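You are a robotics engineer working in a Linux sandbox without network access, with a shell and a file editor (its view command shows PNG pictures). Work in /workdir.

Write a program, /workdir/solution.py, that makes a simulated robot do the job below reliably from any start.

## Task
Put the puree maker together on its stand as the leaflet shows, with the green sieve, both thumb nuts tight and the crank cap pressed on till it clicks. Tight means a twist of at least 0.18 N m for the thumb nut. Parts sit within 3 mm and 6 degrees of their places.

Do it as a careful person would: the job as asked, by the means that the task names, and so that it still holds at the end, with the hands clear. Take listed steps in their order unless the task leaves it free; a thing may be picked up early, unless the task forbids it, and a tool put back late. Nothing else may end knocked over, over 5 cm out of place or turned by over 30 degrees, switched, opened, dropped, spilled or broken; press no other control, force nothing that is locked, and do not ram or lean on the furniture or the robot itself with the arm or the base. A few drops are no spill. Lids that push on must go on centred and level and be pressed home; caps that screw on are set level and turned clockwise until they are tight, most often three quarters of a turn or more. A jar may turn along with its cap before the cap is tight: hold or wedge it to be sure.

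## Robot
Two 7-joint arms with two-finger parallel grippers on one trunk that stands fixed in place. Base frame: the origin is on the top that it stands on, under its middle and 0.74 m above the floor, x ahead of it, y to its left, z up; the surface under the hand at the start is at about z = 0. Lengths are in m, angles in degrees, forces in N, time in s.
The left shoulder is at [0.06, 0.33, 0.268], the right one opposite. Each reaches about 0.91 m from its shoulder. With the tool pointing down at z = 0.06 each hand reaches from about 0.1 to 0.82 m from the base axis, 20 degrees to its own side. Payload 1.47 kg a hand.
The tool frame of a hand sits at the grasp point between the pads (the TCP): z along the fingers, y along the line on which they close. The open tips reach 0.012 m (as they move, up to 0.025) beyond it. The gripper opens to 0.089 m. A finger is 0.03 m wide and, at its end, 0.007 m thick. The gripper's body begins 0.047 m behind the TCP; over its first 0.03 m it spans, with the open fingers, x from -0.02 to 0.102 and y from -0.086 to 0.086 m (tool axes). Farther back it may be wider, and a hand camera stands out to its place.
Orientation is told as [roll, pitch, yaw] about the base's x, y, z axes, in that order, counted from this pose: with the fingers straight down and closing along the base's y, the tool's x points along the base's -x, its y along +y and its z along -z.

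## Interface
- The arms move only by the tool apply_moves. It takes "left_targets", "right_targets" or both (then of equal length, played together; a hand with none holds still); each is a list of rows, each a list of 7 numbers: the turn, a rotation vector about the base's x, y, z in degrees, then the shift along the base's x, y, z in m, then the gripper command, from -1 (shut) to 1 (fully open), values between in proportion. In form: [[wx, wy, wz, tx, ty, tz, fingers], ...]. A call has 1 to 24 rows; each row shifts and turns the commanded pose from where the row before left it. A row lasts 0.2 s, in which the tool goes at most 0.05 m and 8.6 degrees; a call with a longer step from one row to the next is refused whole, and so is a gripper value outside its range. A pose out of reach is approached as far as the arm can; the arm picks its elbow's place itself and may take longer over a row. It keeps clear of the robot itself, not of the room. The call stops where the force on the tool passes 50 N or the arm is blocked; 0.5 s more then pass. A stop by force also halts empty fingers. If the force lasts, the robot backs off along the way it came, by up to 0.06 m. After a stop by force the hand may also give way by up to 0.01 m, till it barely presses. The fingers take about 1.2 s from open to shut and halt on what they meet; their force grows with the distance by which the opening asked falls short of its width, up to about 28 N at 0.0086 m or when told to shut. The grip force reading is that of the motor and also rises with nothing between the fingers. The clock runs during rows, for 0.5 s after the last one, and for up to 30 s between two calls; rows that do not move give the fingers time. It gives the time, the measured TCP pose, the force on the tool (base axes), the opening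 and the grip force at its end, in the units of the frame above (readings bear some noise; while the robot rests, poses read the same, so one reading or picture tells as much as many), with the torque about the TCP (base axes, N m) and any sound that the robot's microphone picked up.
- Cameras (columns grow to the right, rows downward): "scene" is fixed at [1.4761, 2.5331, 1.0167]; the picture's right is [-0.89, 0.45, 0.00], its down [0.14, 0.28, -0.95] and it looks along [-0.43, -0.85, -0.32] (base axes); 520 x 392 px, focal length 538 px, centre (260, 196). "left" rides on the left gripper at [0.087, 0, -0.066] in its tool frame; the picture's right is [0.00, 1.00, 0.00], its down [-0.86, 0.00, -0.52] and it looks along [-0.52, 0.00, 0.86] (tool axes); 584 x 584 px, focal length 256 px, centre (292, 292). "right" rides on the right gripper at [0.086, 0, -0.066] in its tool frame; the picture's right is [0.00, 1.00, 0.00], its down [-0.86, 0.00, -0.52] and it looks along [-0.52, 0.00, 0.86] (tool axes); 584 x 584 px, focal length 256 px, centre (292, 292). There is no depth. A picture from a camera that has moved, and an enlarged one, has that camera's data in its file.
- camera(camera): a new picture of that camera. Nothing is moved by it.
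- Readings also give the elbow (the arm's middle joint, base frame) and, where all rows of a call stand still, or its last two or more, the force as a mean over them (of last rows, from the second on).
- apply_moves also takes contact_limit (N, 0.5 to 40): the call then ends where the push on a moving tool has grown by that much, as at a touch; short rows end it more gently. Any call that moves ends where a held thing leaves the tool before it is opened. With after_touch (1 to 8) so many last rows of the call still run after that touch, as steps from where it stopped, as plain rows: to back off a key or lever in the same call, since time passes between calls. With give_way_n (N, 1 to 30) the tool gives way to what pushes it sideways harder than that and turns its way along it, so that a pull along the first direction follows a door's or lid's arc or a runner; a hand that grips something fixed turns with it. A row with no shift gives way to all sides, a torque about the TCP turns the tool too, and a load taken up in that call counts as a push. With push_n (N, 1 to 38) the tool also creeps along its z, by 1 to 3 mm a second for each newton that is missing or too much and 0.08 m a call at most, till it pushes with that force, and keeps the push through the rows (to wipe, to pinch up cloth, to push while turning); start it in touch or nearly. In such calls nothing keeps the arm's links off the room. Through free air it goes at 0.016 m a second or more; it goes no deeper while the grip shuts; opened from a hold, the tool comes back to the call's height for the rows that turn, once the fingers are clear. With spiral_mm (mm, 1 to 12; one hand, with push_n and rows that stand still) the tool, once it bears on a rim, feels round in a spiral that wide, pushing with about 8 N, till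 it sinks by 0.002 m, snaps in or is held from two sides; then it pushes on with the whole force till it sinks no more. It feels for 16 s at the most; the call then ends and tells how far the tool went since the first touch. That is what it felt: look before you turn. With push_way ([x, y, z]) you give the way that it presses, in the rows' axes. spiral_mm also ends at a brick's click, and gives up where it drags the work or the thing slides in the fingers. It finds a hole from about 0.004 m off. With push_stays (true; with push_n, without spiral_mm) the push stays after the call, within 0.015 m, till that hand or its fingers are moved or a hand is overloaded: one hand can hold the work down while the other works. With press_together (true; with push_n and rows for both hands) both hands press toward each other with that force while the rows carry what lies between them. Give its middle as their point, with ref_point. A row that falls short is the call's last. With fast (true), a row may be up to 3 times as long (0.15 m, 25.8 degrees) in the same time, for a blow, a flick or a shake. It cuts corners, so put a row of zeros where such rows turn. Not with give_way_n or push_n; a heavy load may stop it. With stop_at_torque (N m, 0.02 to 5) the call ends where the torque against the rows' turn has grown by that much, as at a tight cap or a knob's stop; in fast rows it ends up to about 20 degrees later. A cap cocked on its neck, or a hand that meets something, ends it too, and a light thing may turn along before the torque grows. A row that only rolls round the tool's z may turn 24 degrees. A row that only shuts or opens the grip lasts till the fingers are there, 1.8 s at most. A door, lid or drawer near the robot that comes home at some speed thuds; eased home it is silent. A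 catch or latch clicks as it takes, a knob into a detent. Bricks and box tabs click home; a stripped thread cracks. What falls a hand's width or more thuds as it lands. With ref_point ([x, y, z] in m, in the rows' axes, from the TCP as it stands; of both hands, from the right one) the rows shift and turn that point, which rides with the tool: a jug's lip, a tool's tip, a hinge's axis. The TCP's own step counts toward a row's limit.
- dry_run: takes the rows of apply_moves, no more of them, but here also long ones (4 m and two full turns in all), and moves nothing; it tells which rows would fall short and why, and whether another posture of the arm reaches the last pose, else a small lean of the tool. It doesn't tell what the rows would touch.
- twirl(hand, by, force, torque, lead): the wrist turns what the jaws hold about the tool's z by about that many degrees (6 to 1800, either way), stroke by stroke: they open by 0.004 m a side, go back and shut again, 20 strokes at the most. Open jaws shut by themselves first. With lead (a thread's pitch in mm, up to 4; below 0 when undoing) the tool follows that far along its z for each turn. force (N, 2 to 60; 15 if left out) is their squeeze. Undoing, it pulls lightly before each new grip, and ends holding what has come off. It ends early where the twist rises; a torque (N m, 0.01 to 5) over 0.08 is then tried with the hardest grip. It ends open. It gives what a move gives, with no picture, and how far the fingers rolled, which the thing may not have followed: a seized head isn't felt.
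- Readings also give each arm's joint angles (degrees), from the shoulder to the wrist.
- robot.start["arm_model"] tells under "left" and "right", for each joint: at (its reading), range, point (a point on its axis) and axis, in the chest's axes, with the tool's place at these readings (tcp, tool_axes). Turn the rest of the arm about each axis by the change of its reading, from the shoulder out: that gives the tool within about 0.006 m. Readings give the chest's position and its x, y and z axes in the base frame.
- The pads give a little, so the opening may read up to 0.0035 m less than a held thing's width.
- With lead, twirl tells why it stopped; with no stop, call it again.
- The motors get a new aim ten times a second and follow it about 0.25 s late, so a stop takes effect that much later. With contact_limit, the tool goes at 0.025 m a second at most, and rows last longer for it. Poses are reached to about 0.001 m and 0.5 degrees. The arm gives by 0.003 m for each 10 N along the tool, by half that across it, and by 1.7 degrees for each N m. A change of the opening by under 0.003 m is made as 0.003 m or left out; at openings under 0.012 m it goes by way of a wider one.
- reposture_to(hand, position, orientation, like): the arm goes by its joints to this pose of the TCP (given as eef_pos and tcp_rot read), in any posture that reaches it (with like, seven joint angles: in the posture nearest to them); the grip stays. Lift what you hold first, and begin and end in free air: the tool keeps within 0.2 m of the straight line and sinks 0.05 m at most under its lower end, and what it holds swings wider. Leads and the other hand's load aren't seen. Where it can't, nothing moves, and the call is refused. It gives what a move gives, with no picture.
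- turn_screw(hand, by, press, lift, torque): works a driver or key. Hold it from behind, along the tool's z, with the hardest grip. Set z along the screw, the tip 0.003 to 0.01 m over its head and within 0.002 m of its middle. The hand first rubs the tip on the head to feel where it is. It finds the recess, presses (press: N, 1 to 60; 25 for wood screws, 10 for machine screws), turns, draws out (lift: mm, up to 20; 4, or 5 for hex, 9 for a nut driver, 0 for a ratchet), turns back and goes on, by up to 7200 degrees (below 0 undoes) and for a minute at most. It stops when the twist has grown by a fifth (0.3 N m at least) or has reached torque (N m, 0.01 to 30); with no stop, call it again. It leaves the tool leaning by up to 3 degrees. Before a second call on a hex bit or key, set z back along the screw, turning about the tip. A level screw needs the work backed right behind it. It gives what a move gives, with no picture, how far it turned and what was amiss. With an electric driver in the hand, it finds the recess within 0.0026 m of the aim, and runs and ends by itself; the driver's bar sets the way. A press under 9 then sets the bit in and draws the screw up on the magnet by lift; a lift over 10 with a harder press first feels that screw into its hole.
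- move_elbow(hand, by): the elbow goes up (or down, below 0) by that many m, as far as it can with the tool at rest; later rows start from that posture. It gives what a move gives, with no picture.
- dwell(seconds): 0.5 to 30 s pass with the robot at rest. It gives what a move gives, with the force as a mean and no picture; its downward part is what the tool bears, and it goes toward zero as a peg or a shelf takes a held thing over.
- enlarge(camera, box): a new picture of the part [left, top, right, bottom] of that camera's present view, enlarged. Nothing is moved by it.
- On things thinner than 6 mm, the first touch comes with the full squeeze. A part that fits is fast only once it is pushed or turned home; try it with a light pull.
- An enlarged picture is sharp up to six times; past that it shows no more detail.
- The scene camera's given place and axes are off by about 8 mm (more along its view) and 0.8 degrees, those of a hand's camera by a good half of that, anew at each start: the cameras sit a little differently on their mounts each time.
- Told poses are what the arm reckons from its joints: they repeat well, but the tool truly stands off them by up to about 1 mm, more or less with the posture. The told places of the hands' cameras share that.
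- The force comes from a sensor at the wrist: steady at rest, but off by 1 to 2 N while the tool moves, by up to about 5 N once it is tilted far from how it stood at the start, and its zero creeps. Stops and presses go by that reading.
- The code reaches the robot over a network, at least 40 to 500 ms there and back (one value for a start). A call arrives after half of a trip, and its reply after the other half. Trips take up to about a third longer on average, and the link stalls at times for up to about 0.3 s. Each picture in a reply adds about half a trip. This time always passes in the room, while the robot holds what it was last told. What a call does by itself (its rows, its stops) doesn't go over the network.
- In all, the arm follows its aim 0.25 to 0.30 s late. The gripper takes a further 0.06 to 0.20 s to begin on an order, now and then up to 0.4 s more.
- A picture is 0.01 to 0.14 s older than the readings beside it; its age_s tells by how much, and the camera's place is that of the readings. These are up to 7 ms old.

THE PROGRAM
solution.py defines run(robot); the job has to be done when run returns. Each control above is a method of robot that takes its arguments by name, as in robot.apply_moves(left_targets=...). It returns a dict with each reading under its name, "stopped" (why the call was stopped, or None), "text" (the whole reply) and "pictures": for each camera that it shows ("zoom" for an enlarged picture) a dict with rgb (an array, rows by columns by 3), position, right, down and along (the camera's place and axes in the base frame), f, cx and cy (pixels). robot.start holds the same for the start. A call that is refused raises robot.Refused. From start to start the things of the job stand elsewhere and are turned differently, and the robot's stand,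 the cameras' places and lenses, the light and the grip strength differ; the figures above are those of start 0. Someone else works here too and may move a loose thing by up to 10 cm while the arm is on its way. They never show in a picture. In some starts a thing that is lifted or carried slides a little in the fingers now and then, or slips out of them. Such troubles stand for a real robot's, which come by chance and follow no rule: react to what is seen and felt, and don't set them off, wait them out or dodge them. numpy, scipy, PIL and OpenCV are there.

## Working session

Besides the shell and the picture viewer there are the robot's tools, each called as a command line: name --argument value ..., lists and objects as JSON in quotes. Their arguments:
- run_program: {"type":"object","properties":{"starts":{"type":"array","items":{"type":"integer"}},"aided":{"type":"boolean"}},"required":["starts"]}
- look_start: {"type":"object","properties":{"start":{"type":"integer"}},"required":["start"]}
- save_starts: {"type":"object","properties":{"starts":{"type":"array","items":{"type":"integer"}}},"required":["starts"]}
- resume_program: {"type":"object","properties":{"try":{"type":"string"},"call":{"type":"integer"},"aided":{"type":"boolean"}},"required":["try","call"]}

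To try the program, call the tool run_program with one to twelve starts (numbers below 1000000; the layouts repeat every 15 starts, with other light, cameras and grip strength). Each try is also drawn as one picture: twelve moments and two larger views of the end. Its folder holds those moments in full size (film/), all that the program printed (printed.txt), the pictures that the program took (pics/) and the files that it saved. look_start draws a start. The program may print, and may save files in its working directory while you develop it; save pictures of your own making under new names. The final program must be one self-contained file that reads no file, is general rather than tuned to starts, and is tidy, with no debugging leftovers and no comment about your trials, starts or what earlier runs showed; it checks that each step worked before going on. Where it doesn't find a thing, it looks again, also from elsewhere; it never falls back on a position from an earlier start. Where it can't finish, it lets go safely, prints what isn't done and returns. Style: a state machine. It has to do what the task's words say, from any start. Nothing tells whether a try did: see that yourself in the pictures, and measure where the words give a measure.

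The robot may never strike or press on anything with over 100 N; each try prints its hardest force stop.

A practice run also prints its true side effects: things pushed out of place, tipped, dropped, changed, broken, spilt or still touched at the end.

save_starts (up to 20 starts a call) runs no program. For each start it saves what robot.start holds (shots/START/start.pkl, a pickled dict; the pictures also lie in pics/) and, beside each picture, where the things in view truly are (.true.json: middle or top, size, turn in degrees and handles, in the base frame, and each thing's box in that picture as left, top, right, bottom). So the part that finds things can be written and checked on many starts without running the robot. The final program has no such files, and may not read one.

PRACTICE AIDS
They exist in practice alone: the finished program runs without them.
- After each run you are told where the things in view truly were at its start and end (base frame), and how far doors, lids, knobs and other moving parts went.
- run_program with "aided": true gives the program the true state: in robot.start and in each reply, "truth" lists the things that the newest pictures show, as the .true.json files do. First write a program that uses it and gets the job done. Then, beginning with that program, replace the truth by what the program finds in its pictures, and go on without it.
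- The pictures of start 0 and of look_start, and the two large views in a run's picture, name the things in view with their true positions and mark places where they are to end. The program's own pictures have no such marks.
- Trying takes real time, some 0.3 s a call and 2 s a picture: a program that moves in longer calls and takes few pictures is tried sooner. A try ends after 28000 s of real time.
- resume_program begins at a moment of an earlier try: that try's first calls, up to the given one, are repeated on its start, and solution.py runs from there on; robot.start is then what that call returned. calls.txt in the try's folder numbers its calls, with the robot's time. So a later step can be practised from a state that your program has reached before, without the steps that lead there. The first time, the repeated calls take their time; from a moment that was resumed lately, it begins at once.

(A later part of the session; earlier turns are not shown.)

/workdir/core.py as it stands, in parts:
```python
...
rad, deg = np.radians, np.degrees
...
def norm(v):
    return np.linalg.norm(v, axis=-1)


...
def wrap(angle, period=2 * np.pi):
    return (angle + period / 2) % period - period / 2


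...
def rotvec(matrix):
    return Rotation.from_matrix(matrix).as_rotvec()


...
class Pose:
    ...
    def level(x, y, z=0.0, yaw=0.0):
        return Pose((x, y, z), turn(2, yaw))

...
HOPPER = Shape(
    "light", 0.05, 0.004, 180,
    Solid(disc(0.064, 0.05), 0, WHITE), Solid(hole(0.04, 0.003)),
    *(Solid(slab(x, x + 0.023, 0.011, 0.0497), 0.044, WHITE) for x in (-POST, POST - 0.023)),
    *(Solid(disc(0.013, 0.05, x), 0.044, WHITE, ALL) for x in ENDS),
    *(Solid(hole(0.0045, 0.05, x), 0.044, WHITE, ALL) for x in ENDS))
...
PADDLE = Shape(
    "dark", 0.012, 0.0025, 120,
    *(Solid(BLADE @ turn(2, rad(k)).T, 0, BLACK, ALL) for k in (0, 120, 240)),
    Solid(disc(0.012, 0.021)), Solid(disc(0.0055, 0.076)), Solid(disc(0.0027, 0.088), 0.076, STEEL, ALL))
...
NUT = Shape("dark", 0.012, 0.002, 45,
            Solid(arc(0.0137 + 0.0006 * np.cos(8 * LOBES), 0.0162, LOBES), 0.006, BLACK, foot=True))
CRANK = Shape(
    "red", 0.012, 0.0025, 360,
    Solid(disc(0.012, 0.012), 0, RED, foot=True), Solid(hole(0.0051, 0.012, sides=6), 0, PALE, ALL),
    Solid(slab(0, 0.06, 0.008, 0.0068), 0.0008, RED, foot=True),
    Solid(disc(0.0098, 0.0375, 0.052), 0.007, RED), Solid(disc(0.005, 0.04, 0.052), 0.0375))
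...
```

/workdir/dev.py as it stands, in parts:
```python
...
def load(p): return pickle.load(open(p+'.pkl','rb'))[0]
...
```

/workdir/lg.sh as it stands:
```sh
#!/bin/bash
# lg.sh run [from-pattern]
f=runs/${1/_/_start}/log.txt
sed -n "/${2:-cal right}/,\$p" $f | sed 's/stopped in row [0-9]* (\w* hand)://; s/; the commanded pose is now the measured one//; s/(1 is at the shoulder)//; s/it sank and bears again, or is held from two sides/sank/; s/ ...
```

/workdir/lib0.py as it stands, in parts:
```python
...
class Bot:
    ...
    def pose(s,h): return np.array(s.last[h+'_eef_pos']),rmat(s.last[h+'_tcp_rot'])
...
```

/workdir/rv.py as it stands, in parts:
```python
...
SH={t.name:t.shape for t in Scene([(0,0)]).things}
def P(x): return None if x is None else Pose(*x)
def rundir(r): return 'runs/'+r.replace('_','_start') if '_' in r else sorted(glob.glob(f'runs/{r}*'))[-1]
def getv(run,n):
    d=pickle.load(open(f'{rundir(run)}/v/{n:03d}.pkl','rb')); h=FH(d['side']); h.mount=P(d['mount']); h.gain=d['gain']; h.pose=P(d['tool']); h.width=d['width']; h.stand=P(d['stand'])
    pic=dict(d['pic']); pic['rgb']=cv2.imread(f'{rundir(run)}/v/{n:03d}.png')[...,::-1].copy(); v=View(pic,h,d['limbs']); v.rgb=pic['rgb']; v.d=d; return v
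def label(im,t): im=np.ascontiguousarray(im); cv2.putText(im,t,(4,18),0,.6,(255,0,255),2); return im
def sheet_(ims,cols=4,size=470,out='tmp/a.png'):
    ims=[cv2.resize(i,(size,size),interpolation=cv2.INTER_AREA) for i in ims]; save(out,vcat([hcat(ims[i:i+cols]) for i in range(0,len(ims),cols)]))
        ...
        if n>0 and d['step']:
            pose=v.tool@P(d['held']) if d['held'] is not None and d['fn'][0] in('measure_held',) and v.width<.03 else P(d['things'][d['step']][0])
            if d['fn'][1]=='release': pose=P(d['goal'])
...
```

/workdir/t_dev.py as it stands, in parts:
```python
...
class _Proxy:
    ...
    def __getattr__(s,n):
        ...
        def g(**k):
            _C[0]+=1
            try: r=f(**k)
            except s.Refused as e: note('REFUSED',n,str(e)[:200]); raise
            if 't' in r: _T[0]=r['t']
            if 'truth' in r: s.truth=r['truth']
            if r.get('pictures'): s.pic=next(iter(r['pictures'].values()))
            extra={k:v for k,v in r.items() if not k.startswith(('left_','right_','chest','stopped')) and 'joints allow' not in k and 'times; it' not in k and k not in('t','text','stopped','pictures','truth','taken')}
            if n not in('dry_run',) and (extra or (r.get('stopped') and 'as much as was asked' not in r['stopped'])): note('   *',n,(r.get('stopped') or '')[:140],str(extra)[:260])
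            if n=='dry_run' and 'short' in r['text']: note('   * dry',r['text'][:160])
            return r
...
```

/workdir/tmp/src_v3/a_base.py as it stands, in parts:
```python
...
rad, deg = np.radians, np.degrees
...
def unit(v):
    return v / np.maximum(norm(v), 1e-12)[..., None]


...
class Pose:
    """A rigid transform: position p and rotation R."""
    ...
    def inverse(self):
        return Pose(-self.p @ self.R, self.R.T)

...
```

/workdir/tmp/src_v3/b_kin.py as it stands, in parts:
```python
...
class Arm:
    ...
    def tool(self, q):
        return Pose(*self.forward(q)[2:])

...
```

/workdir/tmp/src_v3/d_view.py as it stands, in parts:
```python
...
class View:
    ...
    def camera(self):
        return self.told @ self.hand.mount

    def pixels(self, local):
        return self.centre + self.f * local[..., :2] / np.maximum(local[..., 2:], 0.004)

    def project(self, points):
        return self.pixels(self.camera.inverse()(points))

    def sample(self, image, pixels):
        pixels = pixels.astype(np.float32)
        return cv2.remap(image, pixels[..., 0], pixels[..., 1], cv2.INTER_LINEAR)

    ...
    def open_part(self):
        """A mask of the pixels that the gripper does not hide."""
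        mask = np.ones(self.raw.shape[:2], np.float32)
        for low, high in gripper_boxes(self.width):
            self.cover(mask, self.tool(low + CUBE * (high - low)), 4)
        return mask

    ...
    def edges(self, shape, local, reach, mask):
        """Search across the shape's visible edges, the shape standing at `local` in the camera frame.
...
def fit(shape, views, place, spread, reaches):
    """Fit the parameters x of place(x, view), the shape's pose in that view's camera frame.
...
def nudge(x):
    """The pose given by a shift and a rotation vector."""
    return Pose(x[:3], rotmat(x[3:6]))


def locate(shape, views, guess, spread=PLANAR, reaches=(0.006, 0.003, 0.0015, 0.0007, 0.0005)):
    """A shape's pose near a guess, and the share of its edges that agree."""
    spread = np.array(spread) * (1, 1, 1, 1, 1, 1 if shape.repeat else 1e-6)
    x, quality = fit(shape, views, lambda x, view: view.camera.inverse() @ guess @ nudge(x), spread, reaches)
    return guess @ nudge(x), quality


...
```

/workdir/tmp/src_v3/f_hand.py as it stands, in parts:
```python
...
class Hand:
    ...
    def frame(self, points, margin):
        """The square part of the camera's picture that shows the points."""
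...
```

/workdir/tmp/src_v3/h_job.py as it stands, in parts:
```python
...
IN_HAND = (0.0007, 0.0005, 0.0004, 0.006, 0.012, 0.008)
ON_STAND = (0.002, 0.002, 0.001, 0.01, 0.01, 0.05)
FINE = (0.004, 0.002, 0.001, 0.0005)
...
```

```bash
cd /workdir; sed -i "s/and 'joints allow' not in k and/and 'joints allow' not in k and 'stops so far' not in k and/" t_dev.py; sed -i "s/'snap'\"))/'snap'\",'stops so far'))/" sm.py; python3 sm.py 011 | cut -c1-2500; grep -h "check" runs/011*/log.txt | awk '{print $NF}' | tr '\n' ' '
```

```text
== 011_start15 The puree maker is assembled.
   paddle@15 dry; paddle@16 dry; paddle@20 held 0.0116 0.54 [1.1 -1.1 -0.22] [-0.03 0.13 -0.42] 0.0100; paddle@22 check [-2.5 -0.82 -0.00] [0.00 0.00 -0.93] 0.60; first@61 down [-0.15 -0.01] 1.1 0.48; first@64 check [0.69 -0.67 0.04] [-0.08 -0.07 3.8] 0.41; -> [0.91, 2.7, 0.0]; cap@87 touch [0.65, 0.33, -3.1]
== 011_start16 The puree maker is assembled.
   bowl@17 down [-1.7 0.17] 0.0000 0.83; bowl@18 held 0.0058 0.90 [-2.7 -0.07 -0.25] [-0.09 -0.33 0.68] 0; bowl@19 touch [-1.3, 0.6, 4.8]; -> [-0.72, 2.3, -0.94]; hopper@24 held 0.0043 0.38 [0.46 1.4 -0.62] [-0.87 0.41 -0.31] 0.0100; hopper@25 held 0.0040 0.28 [1.3 0.61 -0.13] [-0.17 1.1 0.52] 0.0100; hopper@25 put back; hopper@26 held 0.0040 0.29 [5.7 2.0 -1.3] [-0.95 5.0 -0.21] 0.0100; hopper@27 held 0.0040 0.50 [1.1 0.91 -0.38] [-0.46 1.0 0.37] 0.0100; hopper@33 touch [0.31, -2.2, 27.4]; -> [-0.49, -2.7, -11.1]; sieve@37 down [-2.7 1.3] -0.0000 0.76; paddle@47 MOVED crank); paddle@51 held 0.0115 0.66 [-2.1 -0.02 -0.18] [-0.33 -4.1 -0.48] 0; paddle@52 held 0.0115 0.52 [-0.63 0.29 0.44] [-0.33 -0.43 -0.66] 0.0100; paddle@53 check [-0.04 -0.85 0.21] [-0.66 0.39 -1.8] 0.48; bar@58 touch [0.09, -1.2, 23.4]; -> [1.7, -1.7, -0.69]; first@65 check [-1.1 0.23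 0.20] [0.10 0.04 -0.97] 0.37; second@70 touch [-1.1, -0.96, 9.8]; -> [-2.1, -1.5, 0.16]; crank@76 touch [-0.86, -1.1, 10.6]; -> [-0.06, -3.7, -0.56]; cap@81 held 0.0227 0.66 [-1.2 0.68 -0.54] [-0.00 -6.4 -0.05] 0; cap@88 touch [-0.03, 0.13, -3.2]
== 011_start17 The puree maker is assembled.
   bowl@20 check [-0.99 -0.37 -2.1] [-0.83 -0.21 -0.0000] 0.97; sieve@31 held 0.0123 1.00 [0.12 -0.01 5.6] [-0.11 0.70 -0.00] 0; paddle@33 MOVED second thumb nut); paddle@39 check [-1.2 1.5 -0.40] [0.48 -0.17 -0.04] 0.43; bar@50 touch [-0.23, -0.31, 24.3]; -> [-0.73, 0.69, 0.78]; second@62 touch [0.15, -0.74, 9.6]; -> [-1.8, 1.2, 0.15]; crank@68 held 0.0199 0.39 [-3.4 -0.17 1.5] [1.4 -6.1 0.66] 0.0100; crank@74 touch [-2.0, -0.26, 7.7]; -> [-3.2, -3.2, -2.2]; cap@80 held 0.0228 0.52 [-0.03 0.01 0.03] [-0.03 0.02 0.00] 0.0100; cap@80 touch [-0.05, -0.41, -2.7]
== 011_start18 The puree maker is assembled.
   @8 apply_moves  {'right hand out of reach, approached as far as the arm can': 'row 10 (row 10: the arm would meet the other arm; short by 0.006 m and 5; @9 apply_moves  {'right hand out of reach, approached as far as the arm can': 'row 1 (row 1: the arm would meet the other arm; short by 0.008 m and 8.0; hopper@25 touch [-0.26, -0.05, 28.4]; -> [-0.46, 0.05, -9.8]; paddle@36 dry; paddle@36 apply_moves  {'right hand out of reach, approached as far as the arm can': 'row 2 (row 2: the arm would meet the other arm; short by 0.028 m and 0.0; paddle@36 carried False None; paddle@36 put back; paddle@37 held 0.0117 0.67 [1.2 -0.11 10.1] [0.04 0.25 0.59] 0.0100; paddle@37 dry; paddle@37 carried True None ; paddle@39 check [-1.4 0.83 0.00] [0.00 -0.00 -0.00] 0.46; paddle@45 check [-0.91 -0.20 0.88] [-0.18 -0.04 -2.0] 0.49; paddle@45 reposture right 2 0.23; paddle@45 REFUSED reposture_to it found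 no way there; nothing moved; paddle@45 reposture right 3 0.21; bar@49 dry; bar@49 reposture right 2 0.24; bar@49 REFUSED reposture_to it found no way there; nothing moved; bar@49 reposture right 3 0.25; bar@49 carried True None ; bar@50 held 0.0160 0.54 [4.3 -0.01 6.4] [-0.00 11.4 0.09] 0.0100; bar@50 apply_moves  {'right hand out of reach, approached as far as the arm can': 'row 1 (row 1: the arm would meet the other arm; short by 0.022 m and 1.0; bar@50 touch [0.41, 0.63, 45.6]; -> [0.51, 3.8, 2.1]; bar@50 apply_moves  {'right hand out of reach, approached as far as the arm can': 'row 1 (row 1: the arm would meet the other arm; short by 0.03 m and 0.0 ; bar@51 check [-1.0 0.34 0.78] [-0.18 -0.18 0.30] 0.47; bar@51 apply_moves  {'right hand out of reach, approached as far as the arm can': 'row 1 (row 1: the arm would meet the other arm; short by 0.006 m and 0.0; bar@51 reposture right 3 0.18; second@69 check [-0.43 -0.56 0.57] [-0.01 0.01 1.9] 0.40; crank@74 held 0.0250 0.82 [-0.50 -0.02 -0.06] [0.41 -3.6 2.6] 0; cap@80 touch [-0.38, 0.1, -3.3]
== 011_start19 The puree maker is assembled.
   second@16 hover [0.25 0.76] 6.3 0.41; second@18 held 0.0289 0.48 [0.10 -0.35 -0.13] [-0.08 -0.58 -0.02] 0.0100; second@18 dry; second@18 reposture left 1 0.10; second@18 carried True None ; second@19 held 0.0289 0.33 [2.4 -0.63 -0.61] [0.38 6.9 -0.22] 0.0100; paddle@41 down [0.01 0.71] -0.19 0.47; paddle@44 check [0.80 -2.2 0.22] [-0.28 0.40 -0.10] 0.39; bar@49 touch [-0.97, 0.97, 23.4]; -> [-1.7, 1.2, -2.2]; bar@50 check [0.18 -0.08 0.25] [0.07 -0.45 0.20] 0.38; first@55 touch [-0.27, 1.1, 9.1]; -> [-2.5, 0.58, -0.25]; second@62 check [-0.61 0.16 0.31] [0.05 -0.01 5.2] 0.40
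== 011_start23 The first thumb nut does not sit in its place. | Not done: first thumb nut, second thumb nut, crank, crank cap.
   bowl@20 check [-0.64 0.93 -2.2] [-0.13 0.79 0.0000] 1.00; paddle@37 held 0.0115 0.51 [0.10 -0.13 -0.10] [0.06 -0.06 0.17] 0.0100; paddle@38 check [-0.94 -1.1 2.3] [0.83 0.19 -0.88] 0.35; bar@39 dry; bar@50 held 0.0161 0.54 [-0.19 -0.06 -0.29] [-0.01 0.24 -0.05] 0.0100; bar@51 check [0.09 -0.32 0.37] [-0.01 0.56 0.27] 0.41; first@57 check [0.35 -0.56 -0.19] [-0.16 -0.07 1.2] 0.35
0.60 0.98 0.95 0.78 0.98 0.52 0.66 0.41 0.88 0.93 0.65 1.00 1.00 0.50 0.77 1.00 1.00 0.48 0.64 0.37 0.58 0.67 1.00 0.59 0.97 0.77 1.00 0.43 0.71 0.55 0.83 0.92 0.81 0.65 1.00 0.93 0.83 1.00 0.46 0.49 0.47 0.90 0.96 0.40 0.72 1.00 0.74 1.00 0.72 1.00 0.39 0.38 0.58 0.40 0.72 0.89 1.00 0.83 0.98 0.35 0.83 0.41 0.35 
```

```bash
cd /workdir; cat off.py; cat > o8.py <<'E'
# overlay fitted edges for views: run n ...
from rv import *
ims=[]
for a in sys.argv[1:]:
    run,n=a.split(':'); v=getv(run,int(n)); d=v.d; sh=SH[d['step']]
    if d['fn'][1]=='release': pose,q=locate(sh,[v],P(d['goal']),ON_STAND,FINE)
    elif d['fn'][0]=='measure_held':
        pads=Pose((0,0,.015)); frame=v.camera.inverse()@v.tool@pads; st=pads.inverse()@P(d['held'])
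        x,q=fit(sh,[v],lambda x,_:frame@nudge(x)@st,IN_HAND,FINE); pose=v.tool@pads@nudge(x)@st
    else: pose,q=locate(sh,[v],P(d['things'][d['step']][0]))
    pts,at,nr,strong=v.edges(sh,v.camera.inverse()@pose,0.0005,v.open_part())
    px=v.project(pose(pts)); miss=((px-at)*nr).sum(1)*(v.camera.inverse()@pose).p[2]/v.f
    im=np.ascontiguousarray((v.rgb.astype(float)*1.3).clip(0,255).astype(np.uint8))
    for p,s,m in zip(px,strong,miss): cv2.circle(im,tuple(np.round(p).astype(int).tolist()),2,(0,255,0) if s and abs(m)<.0004 else (255,255,0) if s else (255,0,0),-1)
    ims.append(label(im,f'{a} {q:.2f}'))
sheet_(ims,min(4,len(ims)),470)
E
python3 o8.py 011_23:57 011_23:38 011_23:51 011_16:24 011_16:25 011_19:16 011_19:19 011_17:68
```

```text
# offline helpers on top of core
import pickle,json,glob,time
from core import *
from dev import hcat,vcat,save
np.set_printoptions(precision=4,suppress=True,linewidth=170)
_st=pickle.load(open('shots/0/start.pkl','rb')); ARMS={k:Arm(_st['arm_model'][k],_st['chest position']) for k in('left','right')}
class FH:
    def __init__(s,side): s.side=side; s.mount=Pose(); s.gain=np.ones(3,np.float32); s.q=None
def mkview(pic,rd,h):
    h.pose=Pose(rd[h.side+'_eef_pos'],Rotation.from_euler('xyz',rd[h.side+'_tcp_rot'],degrees=True).as_matrix()@TOOL_DOWN); h.width=rd[h.side+'_width']
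    h.q=rad(rd[h.side+'_joint angles'])
    limbs=np.concatenate([ARMS[k].limbs(rad(rd[k+'_joint angles'])*ARMS[k].sign) for k in ARMS]); v=View(pic,h,limbs); v.rgb=pic['rgb']; return v
def truth(s):
    T={}
    for f in glob.glob(f'shots/{s%15}/pics/000_*.true.json'):
        for t in json.load(open(f))['things']: T[(t['name'],tuple(t['centre']))]=t
    return list(T.values())
def draw(view,shape,pose,reach=0.0007,im=None):
    im=view.rgb.copy() if im is None else im
    m=view.open_part(); loc=view.camera.inverse()@pose
    for c in cv2.findContours((m<.5).astype(np.uint8),cv2.RETR_LIST,cv2.CHAIN_APPROX_SIMPLE)[0]: cv2.polylines(im,[c],True,(0,255,255),1)
    pts,at,n,ok=view.edges(shape,loc,reach,m); px=view.pixels(loc(pts)); r=abs(((px-at)*n).sum(1))
    for p,a,o,e in zip(px,at,ok,r):
        cv2.circle(im,tuple(np.round(p*4).astype(int)),6,(0,0,255) if o and e<1.5+.0001*view.f/loc.p[2] else (255,0,255),-1,cv2.LINE_AA,2)
    return im
```

View /workdir/tmp/a.png

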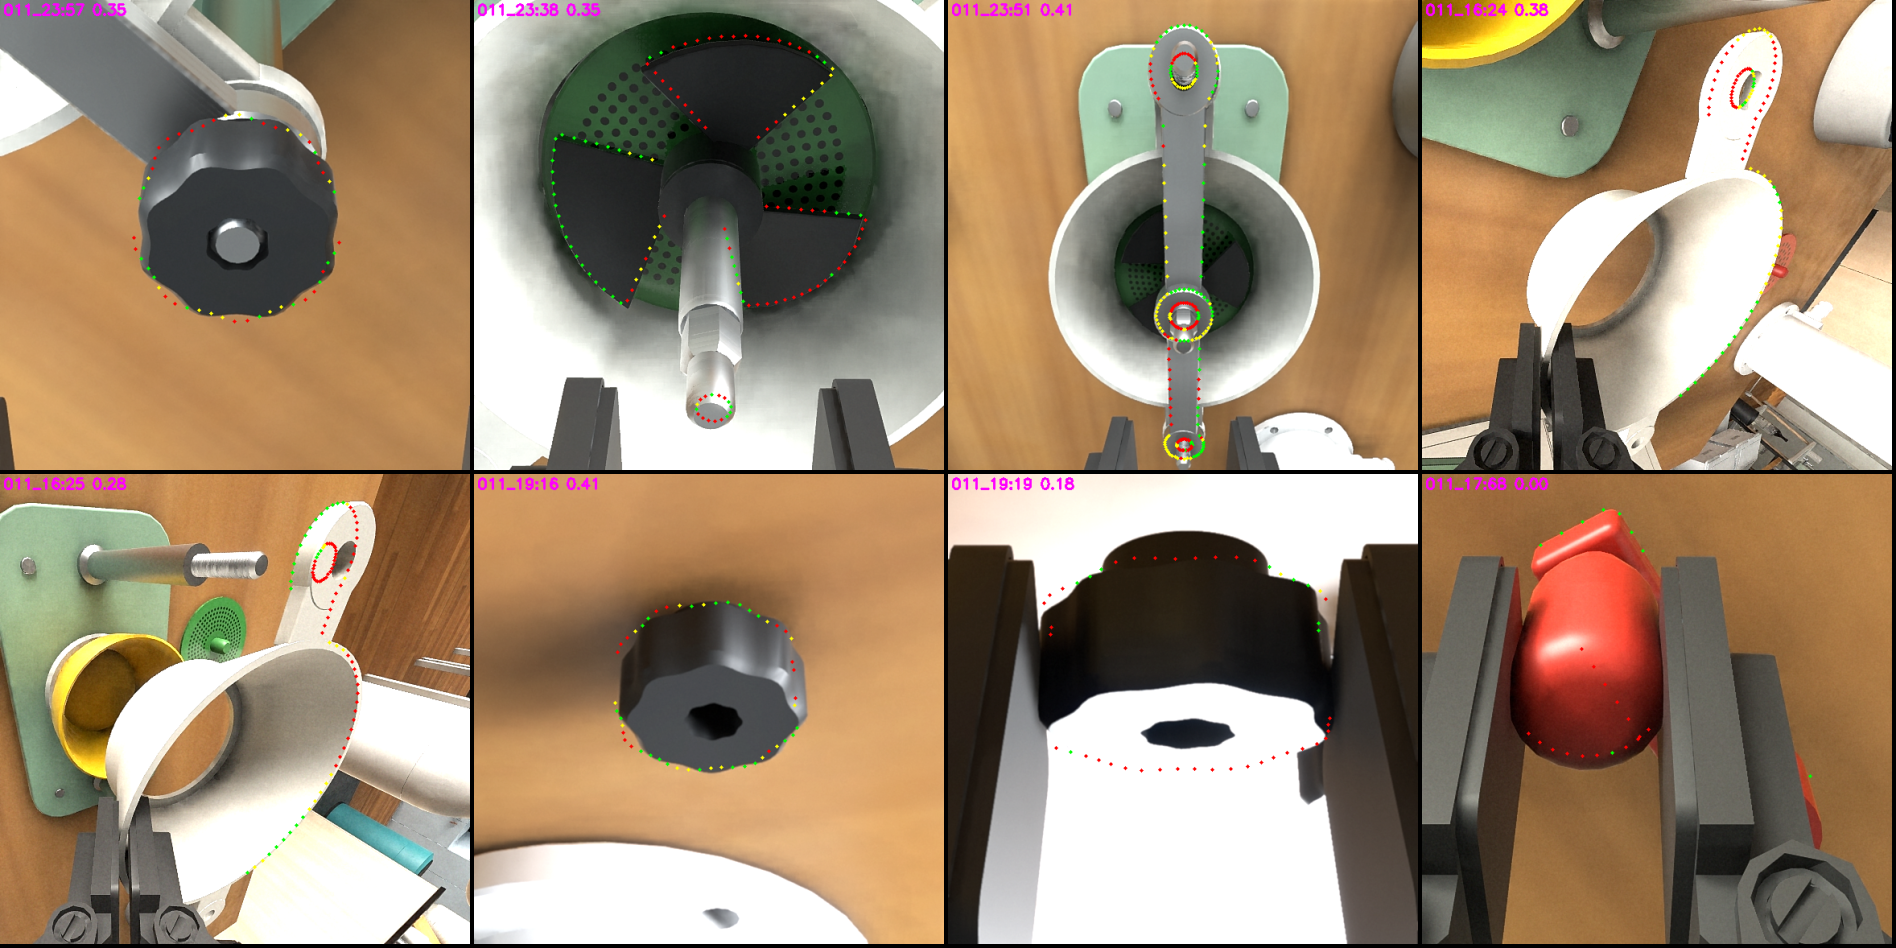

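```bash
cd /workdir; cat > o9.py <<'E'
from rv import *
for run,n in (('011_16',22),('011_16',23),('011_16',24),('011_16',25),('011_17',67),('011_17',68)):
    v=getv(run,n); d=v.d
    print(n,d['fn'],d['step'],[ {k:t[k] for k in t if k not in('box',)} for t in d['truth'] if any(w in t['name'] for w in d['step'].split()[-1:])][:1])
    if d['held'] is not None: p=v.tool@P(d['held']); print('  ',p.p,deg(p.yaw),deg(p.tilt))
    else: p=P(d['things'][d['step']][0]); print('  ',p.p,deg(p.yaw))
E
python3 o9.py | cut -c1-500; ./lg.sh 011_19 SECOND | head -12 | cut -c1-260; ./lg.sh 011_16 HOPPER | head -6
```

```text
22 ['measure', 'grasp'] hopper [{'name': 'puree hopper', 'centre': [0.287, -0.029, 0.025], 'size': [0.196, 0.128, 0.05], 'yaw': -115.0, 'tilt': 0, 'foot_top_z': [0.0, 0.05]}]
   [ 0.2873 -0.0274 -0.    ] 65.45716553730772
23 ['measure', 'grasp'] hopper [{'name': 'puree hopper', 'centre': [0.287, -0.029, 0.025], 'size': [0.196, 0.128, 0.05], 'yaw': -115.0, 'tilt': 0, 'foot_top_z': [0.0, 0.05]}]
   [ 0.2875 -0.0274  0.    ] 66.18798716339471
24 ['measure_held', 'carry'] hopper [{'name': 'puree hopper', 'centre': [0.288, -0.028, 0.056], 'size': [0.196, 0.128, 0.05], 'yaw': -115.0, 'tilt': 1, 'foot_top_z': [0.029, 0.082]}]
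   [ 0.2887 -0.0274  0.0291] 66.19457728231502 0.5299221107381783
25 ['measure_held', 'seat'] hopper [{'name': 'puree hopper', 'centre': [0.303, -0.188, 0.138], 'size': [0.196, 0.128, 0.05], 'yaw': -49.0, 'tilt': 2, 'foot_top_z': [0.108, 0.168]}]
   [ 0.3025 -0.1863  0.1117] 135.44000653196144 0.19311871346846185
67 ['measure_held', 'carry'] crank [{'name': 'puree crank', 'centre': [0.159, 0.171, 0.05], 'size': [0.073, 0.025, 0.04], 'yaw': -155.0, 'tilt': 0, 'foot_top_z': [0.03, 0.07]}]
   [0.1826 0.181  0.0302] -155.25616728489766 0.012086414191393134
68 ['measure_held', 'seat'] crank [{'name': 'puree crank', 'centre': [0.181, -0.039, 0.036], 'size': [0.073, 0.025, 0.04], 'yaw': -136.0, 'tilt': 1, 'foot_top_z': [0.015, 0.056]}]
   [ 0.2005 -0.02    0.0159] -135.3123057128783 0.1005019656168263
88s c45 v15 SECOND THUMB NUT left cost 8.3 aside 24 [-48 45 -29 97 -4 34 -105] [-40 35 -9 113 -19 11 -140] ()
91s c48 v16   hover [0.25 0.76] 6.3 0.41
96s c51 v17   down [-0.32 -1.2] 9.0 0.60
99s c54 v18   held 0.0289 0.48 [0.10 -0.35 -0.13] [-0.08 -0.58 -0.02] 0.0100
99s c55 v18    * dry left hand would fall short: row 1, 2 (row 1: the arm would meet the other arm; short by 0.069 m and 0.0 degrees; another posture of the arm reaches the last pos
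99s c56 v18    * dry left hand would fall short: row 1, 2 (row 1: the arm would meet the other arm; short by 0.069 m and 0.0 degrees; another posture of the arm reaches the last pos
102s c65 v18    * apply_moves  the arm was blocked (arm near the other arm) {'left hand out of reach, approached as far as the arm can': 'row 2 (row 2: the arm would meet the other arm; short by 0.017 m and 0.0
102s c65 v18   reposture left 1 0.10
105s c66 v18    * reposture_to  {'stops so far': 1}
108s c67 v18    * apply_moves  {'stops so far': 1}
108s c67 v18   carried True None [4 -2 -3 0 10 2 -8]
108s c68 v19   held 0.0289 0.33 [2.4 -0.63 -0.61] [0.38 6.9 -0.22] 0.0100
131s c73 v21 HOPPER right cost 0.68  0 [13 16 20 130 23 54 130] [21 8 16 125 -6 76 85] ()
133s c76 v22   hover [0.21 0.08] 0.73 0.83
138s c79 v23   down [-0.45 0.05] 0.21 0.76
141s c82 v24   held 0.0043 0.38 [0.46 1.4 -0.62] [-0.87 0.41 -0.31] 0.0100
146s c84 v24   carried True 0.17 [23 -4 -23 -3 2 7 -2]
146s c85 v25   held 0.0040 0.28 [1.3 0.61 -0.13] [-0.17 1.1 0.52] 0.0100
```

```bash
cd /workdir; grep -h " cal " runs/011*/log.txt | cut -c1-150; for s in 15 16 17; do grep -h -E "cost|down" runs/011_start$s/log.txt | awk '/cost/{n=$4" "$5; for(i=4;i<8;i++) if($i=="left"||$i=="right") h=substr($i,1,1)} /down/{printf "%s %s %s %s; ", substr(n,1,5),h,$5,$6}'; echo; done
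```

```text
50s c27 v10 cal right [-3.0 -1.4 3.0 10.5 -0.60 0.32] [306.6 192.6 0.00] -135.5 0.89
80s c41 v14 cal left [4.4 1.3 -1.4 3.4 -0.44 -2.5] [307.2 194.6 0.00] -135.2 0.89
43s c28 v10 cal right [-1.9 -2.1 3.4 -4.7 3.8 2.6] [300.8 -186.6 0.00] -44.7 0.83
69s c42 v14 cal left [-2.4 -2.2 -4.3 3.1 6.4 4.9] [300.1 -187.5 0.00] -45.0 0.83
42s c27 v10 cal right [3.8 -3.6 2.6 3.3 4.7 -1.1] [308.3 196.3 0.00] -135.1 0.87
65s c41 v14 cal left [5.7 2.1 2.9 -9.4 -6.7 -6.3] [307.3 194.5 0.00] -134.3 0.88
40s c27 v10 cal right [1.3 -4.2 0.99 6.0 -4.3 -2.7] [228.3 204.7 0.00] -89.9 0.92
63s c41 v14 cal left [1.3 1.0 10.9 -7.2 0.93 1.3] [230.3 204.8 0.00] -89.6 0.92
42s c27 v10 cal right [-4.0 1.3 0.39 -4.0 10.8 7.5] [301.2 -187.9 0.00] -45.3 0.86
68s c41 v14 cal left [-2.1 0.48 9.1 4.6 0.64 6.0] [300.4 -187.6 0.00] -45.2 0.86
43s c27 v10 cal right [-2.7 -0.13 -14.5 4.7 -2.9 0.12] [179.8 104.3 0.00] -90.2 0.85
66s c40 v14 cal left [0.21 -3.7 -7.6 -1.2 0.03 -1.0] [180.3 105.4 0.00] -89.9 0.84
PADDL r [1.1 -0.26]; SECON r [-0.25 0.06]; BOWL  l [0.07 -0.62]; HOPPE l [0.12 0.06]; GREEN l [0.06 0.07]; PADDL r [0.35 0.26]; BRIDG r [-0.70 0.41]; FIRST l [-0.15 -0.01]; SECON r [0.10 0.08]; CRANK l [0.08 -0.27]; CRANK r [-0.16 0.23]; CRANK r [-0.47 -0.29]; 
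BOWL  r [-1.7 0.17]; HOPPE r [-0.45 0.05]; HOPPE r [-1.3 -0.10]; GREEN r [-2.7 1.3]; GREEN l [-0.15 0.34]; PADDL r [-0.21 -0.80]; BRIDG r [-0.96 0.28]; FIRST l [1.1 -0.44]; SECON r [0.27 -0.32]; CRANK r [0.35 -0.29]; CRANK r [-0.39 -0.51]; CRANK r [-0.15 0.15]; 
BOWL  l [-0.98 0.35]; HOPPE l [-1.1 0.69]; GREEN l [0.41 0.27]; PADDL r [0.03 -0.32]; BRIDG l [0.57 0.30]; BRIDG l [0.04 0.18]; FIRST l [0.72 -0.02]; SECON l [0.54 0.30]; CRANK r [0.54 0.04]; CRANK r [-0.14 0.02]; CRANK r [-0.25 0.53]; 
```

```bash
cd /workdir; cat > o10.py <<'E'
from rv import *
import core
LOOSE=(0.002,0.0005,0.002,0.01,0.06,0.03)
def mh(shape,view,held):
    pads=Pose((0,0,0.015)); frame=view.camera.inverse()@view.tool@pads
    def attempt(spread,slide,swing,spin):
        start=nudge([0,0,slide,0,rad(swing),0])@pads.inverse()@held@Pose.level(0,0,0,rad(spin))
        x,q=fit(shape,[view],lambda x,_:frame@nudge(x)@start,spread,FINE)
        return q,pads@nudge(x)@start,(slide,swing,spin)
    spins={NUT:(0,15,-15),HOPPER:(0,4,-4),PADDLE:(0,8,-8)}.get(shape,(0,))
    best=max((attempt(IN_HAND,0,0,s) for s in spins),key=lambda r:r[0]-0.05*(r[2][2]!=0)); q0=best[0]
    if best[0]<0.7:
        wide=max((attempt(LOOSE,*a) for a in product((0,.004,.008,.012),(0,-7,7,-14,14),spins)),key=lambda r:r[0]-4*r[2][0]-.003*abs(r[2][1]))
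        if wide[0]>max(best[0]+.15,.5): best=wide
    return q0,best
def tr(d):
    nm={'bowl':'bowl','hopper':'hopper','green sieve':'sieve','paddle':'paddle','bridge bar':'bar','crank':'crank','crank cap':'cap'}.get(d['step'],'nut')
    return [t for t in d['truth'] if t['name'].endswith(nm) or nm in('sieve','nut') and nm in t['name']]
for run in sys.argv[1:]:
  for f in sorted(glob.glob(rundir(run)+'/v/*.pkl')):
    n=int(f[-7:-4]); d=pickle.load(open(f,'rb'))
    if d['fn'][0]!='measure_held': continue
    v=getv(run,n); sh=SH[d['step']]; held=P(d['held']); t0=time.time(); q0,(q,h,a)=mh(sh,v,held); pose=v.tool@h
    c=pose(np.r_[(sh.cloud[:,:2].min(0)+sh.cloud[:,:2].max(0))/2 if sh is CRANK else (0,0),sh.height/2])
    T=tr(d); T=min(T,key=lambda t:norm(np.array(t['centre'])-c)) if T else None
    if q0<.62 or a!=(0,0,0): print(run,n,d['step'][:8],f'{q0:.2f} {q:.2f}',a,((h.p-held.p)*1e3).round(1),deg(rotvec(h.R@held.R.T)).round(1),'| err',T and ((c-T['centre'])*1e3).round(1),T and sh.repeat and round(deg(wrap(pose.yaw-rad(T['yaw']),sh.repeat)),1),T and (round(deg(pose.tilt)),T['tilt']),f'{time.time()-t0:.1f}s')
E
python3 o10.py 011_15 011_16 011_17 011_18 011_19 011_23
```

```text
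011_15 20 paddle 0.54 0.54 (0, 0, 0) [ 1.1 -1.1 -0.2] [-0.   0.1 -0.4] | err [ 0.1 -4.2  0.2] -2.0 (0, 0) 0.9s
011_15 21 paddle 0.60 0.60 (0, 0, 0) [ 0.2 -0.4 -0.2] [ 0.1 -0.2 -0.5] | err [-0.9 -4.6  0.3] -0.7 (0, 0) 0.9s
011_16 24 hopper 0.62 0.77 (0, 7, 0) [ 0.5  1.1 -1.5] [-0.9  0.6  0.9] | err [ 0.7  0.3 -0.1] 0.7 (1, 1) 0.9s
011_16 25 hopper 0.28 0.60 (0.004, 7, -4) [ 2.8  0.9 -0.7] [-0.5  0.2  4.1] | err [ 0.7  0.3 -0.2] 0.9 (2, 2) 0.6s
011_16 26 hopper 0.24 0.64 (0.004, 7, -4) [ 2.1  1.5 -0.7] [-0.9 -0.8  4.4] | err [0.3 0.7 0.8] 0.1 (2, 2) 0.6s
011_16 27 hopper 0.50 0.75 (0, 7, -4) [ 2.4  1.2 -0.9] [-0.8  0.   3.9] | err [0.8 0.7 0.2] 0.8 (2, 2) 0.8s
011_16 51 paddle 0.59 0.59 (0, 0, 0) [-1.6  0.  -0.3] [ 0.1 -1.  -0.3] | err [2.3 0.1 0.4] -0.6 (1, 0) 0.7s
011_16 52 paddle 0.52 0.52 (0, 0, 0) [-0.6  0.3  0.4] [-0.3 -0.4 -0.7] | err [2.9 1.  0. ] 0.0 (1, 4) 0.7s
011_16 58 bridge b 0.60 0.60 (0, 0, 0) [ 0.1 -0.2 -0. ] [-0. -0. -0.] | err [ 1.1  0.4 -0. ] 0.2 (0, 0) 0.3s
011_16 81 crank ca 0.50 0.79 (0, 0, 0) [ 1.9  0.2 -3.2] [ 0.1 -2.1 -0.3] | err [3.  2.2 2.9] 0.0 (2, 0) 0.2s
011_17 24 hopper 0.60 0.82 (0, 0, 0) [ 0.4 -0.9 -1.1] [-0.5  0.  -1. ] | err [-1.3  0.9 -0.2] 0.9 (1, 0) 0.9s
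011_17 68 crank 0.00 0.00 (0, 0, 0) [-0.2  0.2 -1.3] [-0.  -3.2 -0.4] | err [ 1.3  1.4 -0.2] 1.1 (3, 1) 0.2s
011_17 80 crank ca 0.52 0.52 (0, 0, 0) [-0.  0.  0.] [-0.  0.  0.] | err [1.1 0.9 0.4] 0.0 (0, 0) 0.2s
011_18 37 paddle 0.06 0.76 (0.004, 14, 0) [ 1.7 -0.1 10.4] [0.  1.  1.4] | err [-4.5  1.2  0.6] -1.3 (1, 1) 0.7s
011_18 38 paddle 0.62 0.62 (0, 0, 0) [0.2 0.  0.1] [-0.   0.2 -0.4] | err [-2.4  3.1  1.3] -0.0 (0, 1) 0.9s
011_18 50 bridge b 0.18 0.73 (0.004, 7, 0) [2.4 0.1 7.4] [-0.1  9.2 -0. ] | err [-1.2  0.3  0.3] 0.6 (9, 9) 0.4s
011_18 74 crank 0.60 0.81 (0, 0, 0) [-0.5  0.  -0.1] [ 0.  -3.6  2.9] | err [-0.4  0.5 -0.3] 0.1 (4, 3) 0.2s
011_19 18 second t 0.76 0.76 (0, 0, 15) [-0.2 -0.2 -0.1] [ -6.   -0.6 -13.7] | err [0.5 0.9 0.2] -0.4 (1, 0) 0.0s
011_19 19 second t 0.43 0.43 (0, 0, 15) [-0.5  0.2  0.5] [ -6.2   0.4 -13.5] | err [-0.8 -0.  -0.5] 0.1 (0, 1) 1.0s
011_19 66 crank 0.60 0.60 (0, 0, 0) [-0.2 -0.4  0.8] [ 0.  -0.7  0.9] | err [ 0.3  0.2 -0.9] 0.0 (1, 0) 0.3s
011_19 67 crank 0.62 0.62 (0, 0, 0) [-0.  -0.1  0.1] [ 0.3  0.  -0. ] | err [ 0.6  0.7 -1. ] -0.5 (0, 0) 0.4s
011_23 37 paddle 0.51 0.51 (0, 0, 0) [ 0.1 -0.1 -0.1] [ 0.1 -0.1  0.2] | err [ 2.1 -0.4  0.8] -0.4 (0, 1) 0.7s
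011_23 50 bridge b 0.54 0.54 (0, 0, 0) [-0.2 -0.1 -0.3] [-0.   0.2 -0. ] | err [-0.   0.3  0.3] -0.0 (0, 0) 0.2s
```

```bash
cd /workdir; python3 o8.py 011_16:81 011_17:80 011_16:52 011_15:20
```

```text
(no output)
```

View /workdir/tmp/a.png

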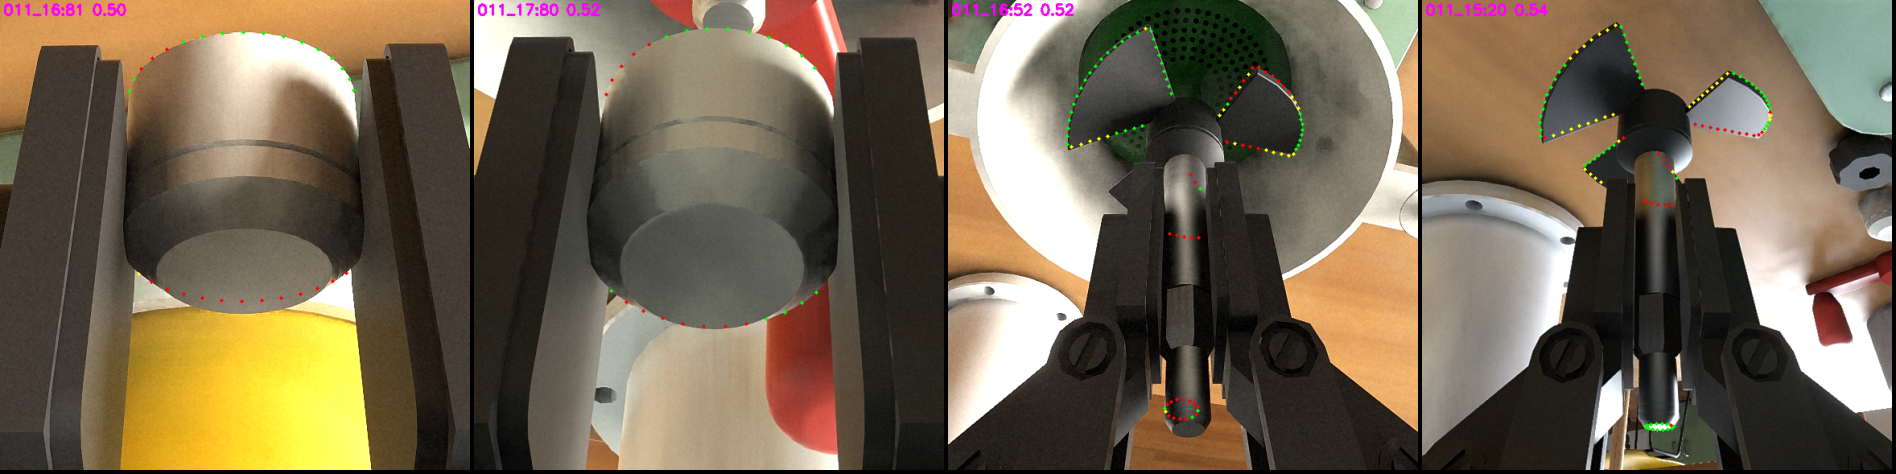

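```bash
cd /workdir; cat > o11.py <<'E'
from rv import *
def agree(shape,view,pose,tol,thr,log):
    local=view.camera.inverse()@pose; mask=view.open_part()
    points, normals = local(shape.points), shape.normals @ local.R.T
    facing = -(unit(points) * normals).sum(1); pixels = view.pixels(points)
    along = unit(view.pixels(points + 1e-4 * np.cross(local.R[:, 2], normals)) - pixels); across = along[:, ::-1] * (1, -1)
    usable = (shape.sides[:, 0] * facing > -0.03) & (view.sample(mask, pixels[None])[0] > 0.99)
    span=max(1.5,tol*view.f/np.median(points[:,2])); steps=np.arange(-span-1,span+1.1,.5)
    lines = pixels[:, None] + across[:, None] * steps[:, None]
    c=sum(view.sample(view.raw, lines + k * along[:, None]) for k in (-1.5, 0, 1.5)) / 3
    c=np.sqrt(c)*16 if log else c
    drop=norm(c[:,:-4]-c[:,4:]).max(1)
    return np.mean(drop[usable]>thr) if usable.sum()>10 else np.nan
def loc(sh,v,g):
    return max((locate(sh,[v],g@Pose.level(0,0,0,rad(s)),ON_STAND,FINE) for s in ((0,15,30) if sh is NUT else (0,))),key=lambda r:r[1])
R={}
for run in sys.argv[1:]:
  prev=None
  for f in sorted(glob.glob(rundir(run)+'/v/*.pkl')):
    n=int(f[-7:-4]); d=pickle.load(open(f,'rb'))
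    if d['fn'][1]!='release' or d['goal'][0][2]<.005: continue
    v=getv(run,n); sh=SH[d['step']]; g=P(d['goal'])
    for key,view in (('yes',v),('no',prev)):
        if view is None: continue
        p,q=loc(sh,view,g)
        R.setdefault((d['step'][-6:],key),[]).append([q,agree(sh,view,p,.0006,12,0),agree(sh,view,p,.0006,12,1),agree(sh,view,p,.0006,20,1)])
    prev=v
for k,x in R.items(): x=np.array(x); print(k,len(x),(np.nanmin(x,0) if k[1]=='yes' else np.nanmax(x,0)).round(2),np.nanmean(x,0).round(2))
E
python3 o11.py 011_15 011_16 011_17 011_18 011_19 011_23 2>/dev/null
```

```text
('bowl', 'yes') 6 [0.93 1.   1.   0.92] [0.98 1.   1.   0.99]
('hopper', 'yes') 6 [0.72 0.86 0.78 0.71] [0.78 0.9  0.86 0.78]
('hopper', 'no') 6 [ 0. nan nan nan] [ 0. nan nan nan]
(' sieve', 'yes') 6 [0.98 0.37 0.76 0.24] [0.99 0.76 0.9  0.53]
(' sieve', 'no') 6 [0.   0.98 0.91 0.36] [0.   0.86 0.83 0.25]
('paddle', 'yes') 6 [0.35 0.49 0.68 0.53] [0.44 0.65 0.79 0.6 ]
('paddle', 'no') 6 [0.28 0.41 0.43 0.33] [0.18 0.31 0.32 0.22]
('ge bar', 'yes') 6 [0.38 0.73 0.7  0.57] [0.52 0.86 0.82 0.71]
('ge bar', 'no') 6 [0.18 0.41 0.38 0.33] [0.15 0.34 0.31 0.25]
('mb nut', 'yes') 11 [0.83 0.94 0.93 0.88] [0.89 0.97 0.98 0.93]
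('mb nut', 'no') 11 [0.52 0.72 0.69 0.58] [0.17 0.54 0.51 0.41]
('crank', 'yes') 5 [0.65 0.81 0.81 0.72] [0.68 0.84 0.83 0.77]
('crank', 'no') 5 [ 0. nan nan nan] [ 0. nan nan nan]
('nk cap', 'yes') 5 [0.59 0.89 0.86 0.84] [0.9  0.98 0.97 0.96]
('nk cap', 'no') 5 [0.   0.48 0.52 0.41] [0.   0.35 0.35 0.3 ]
```

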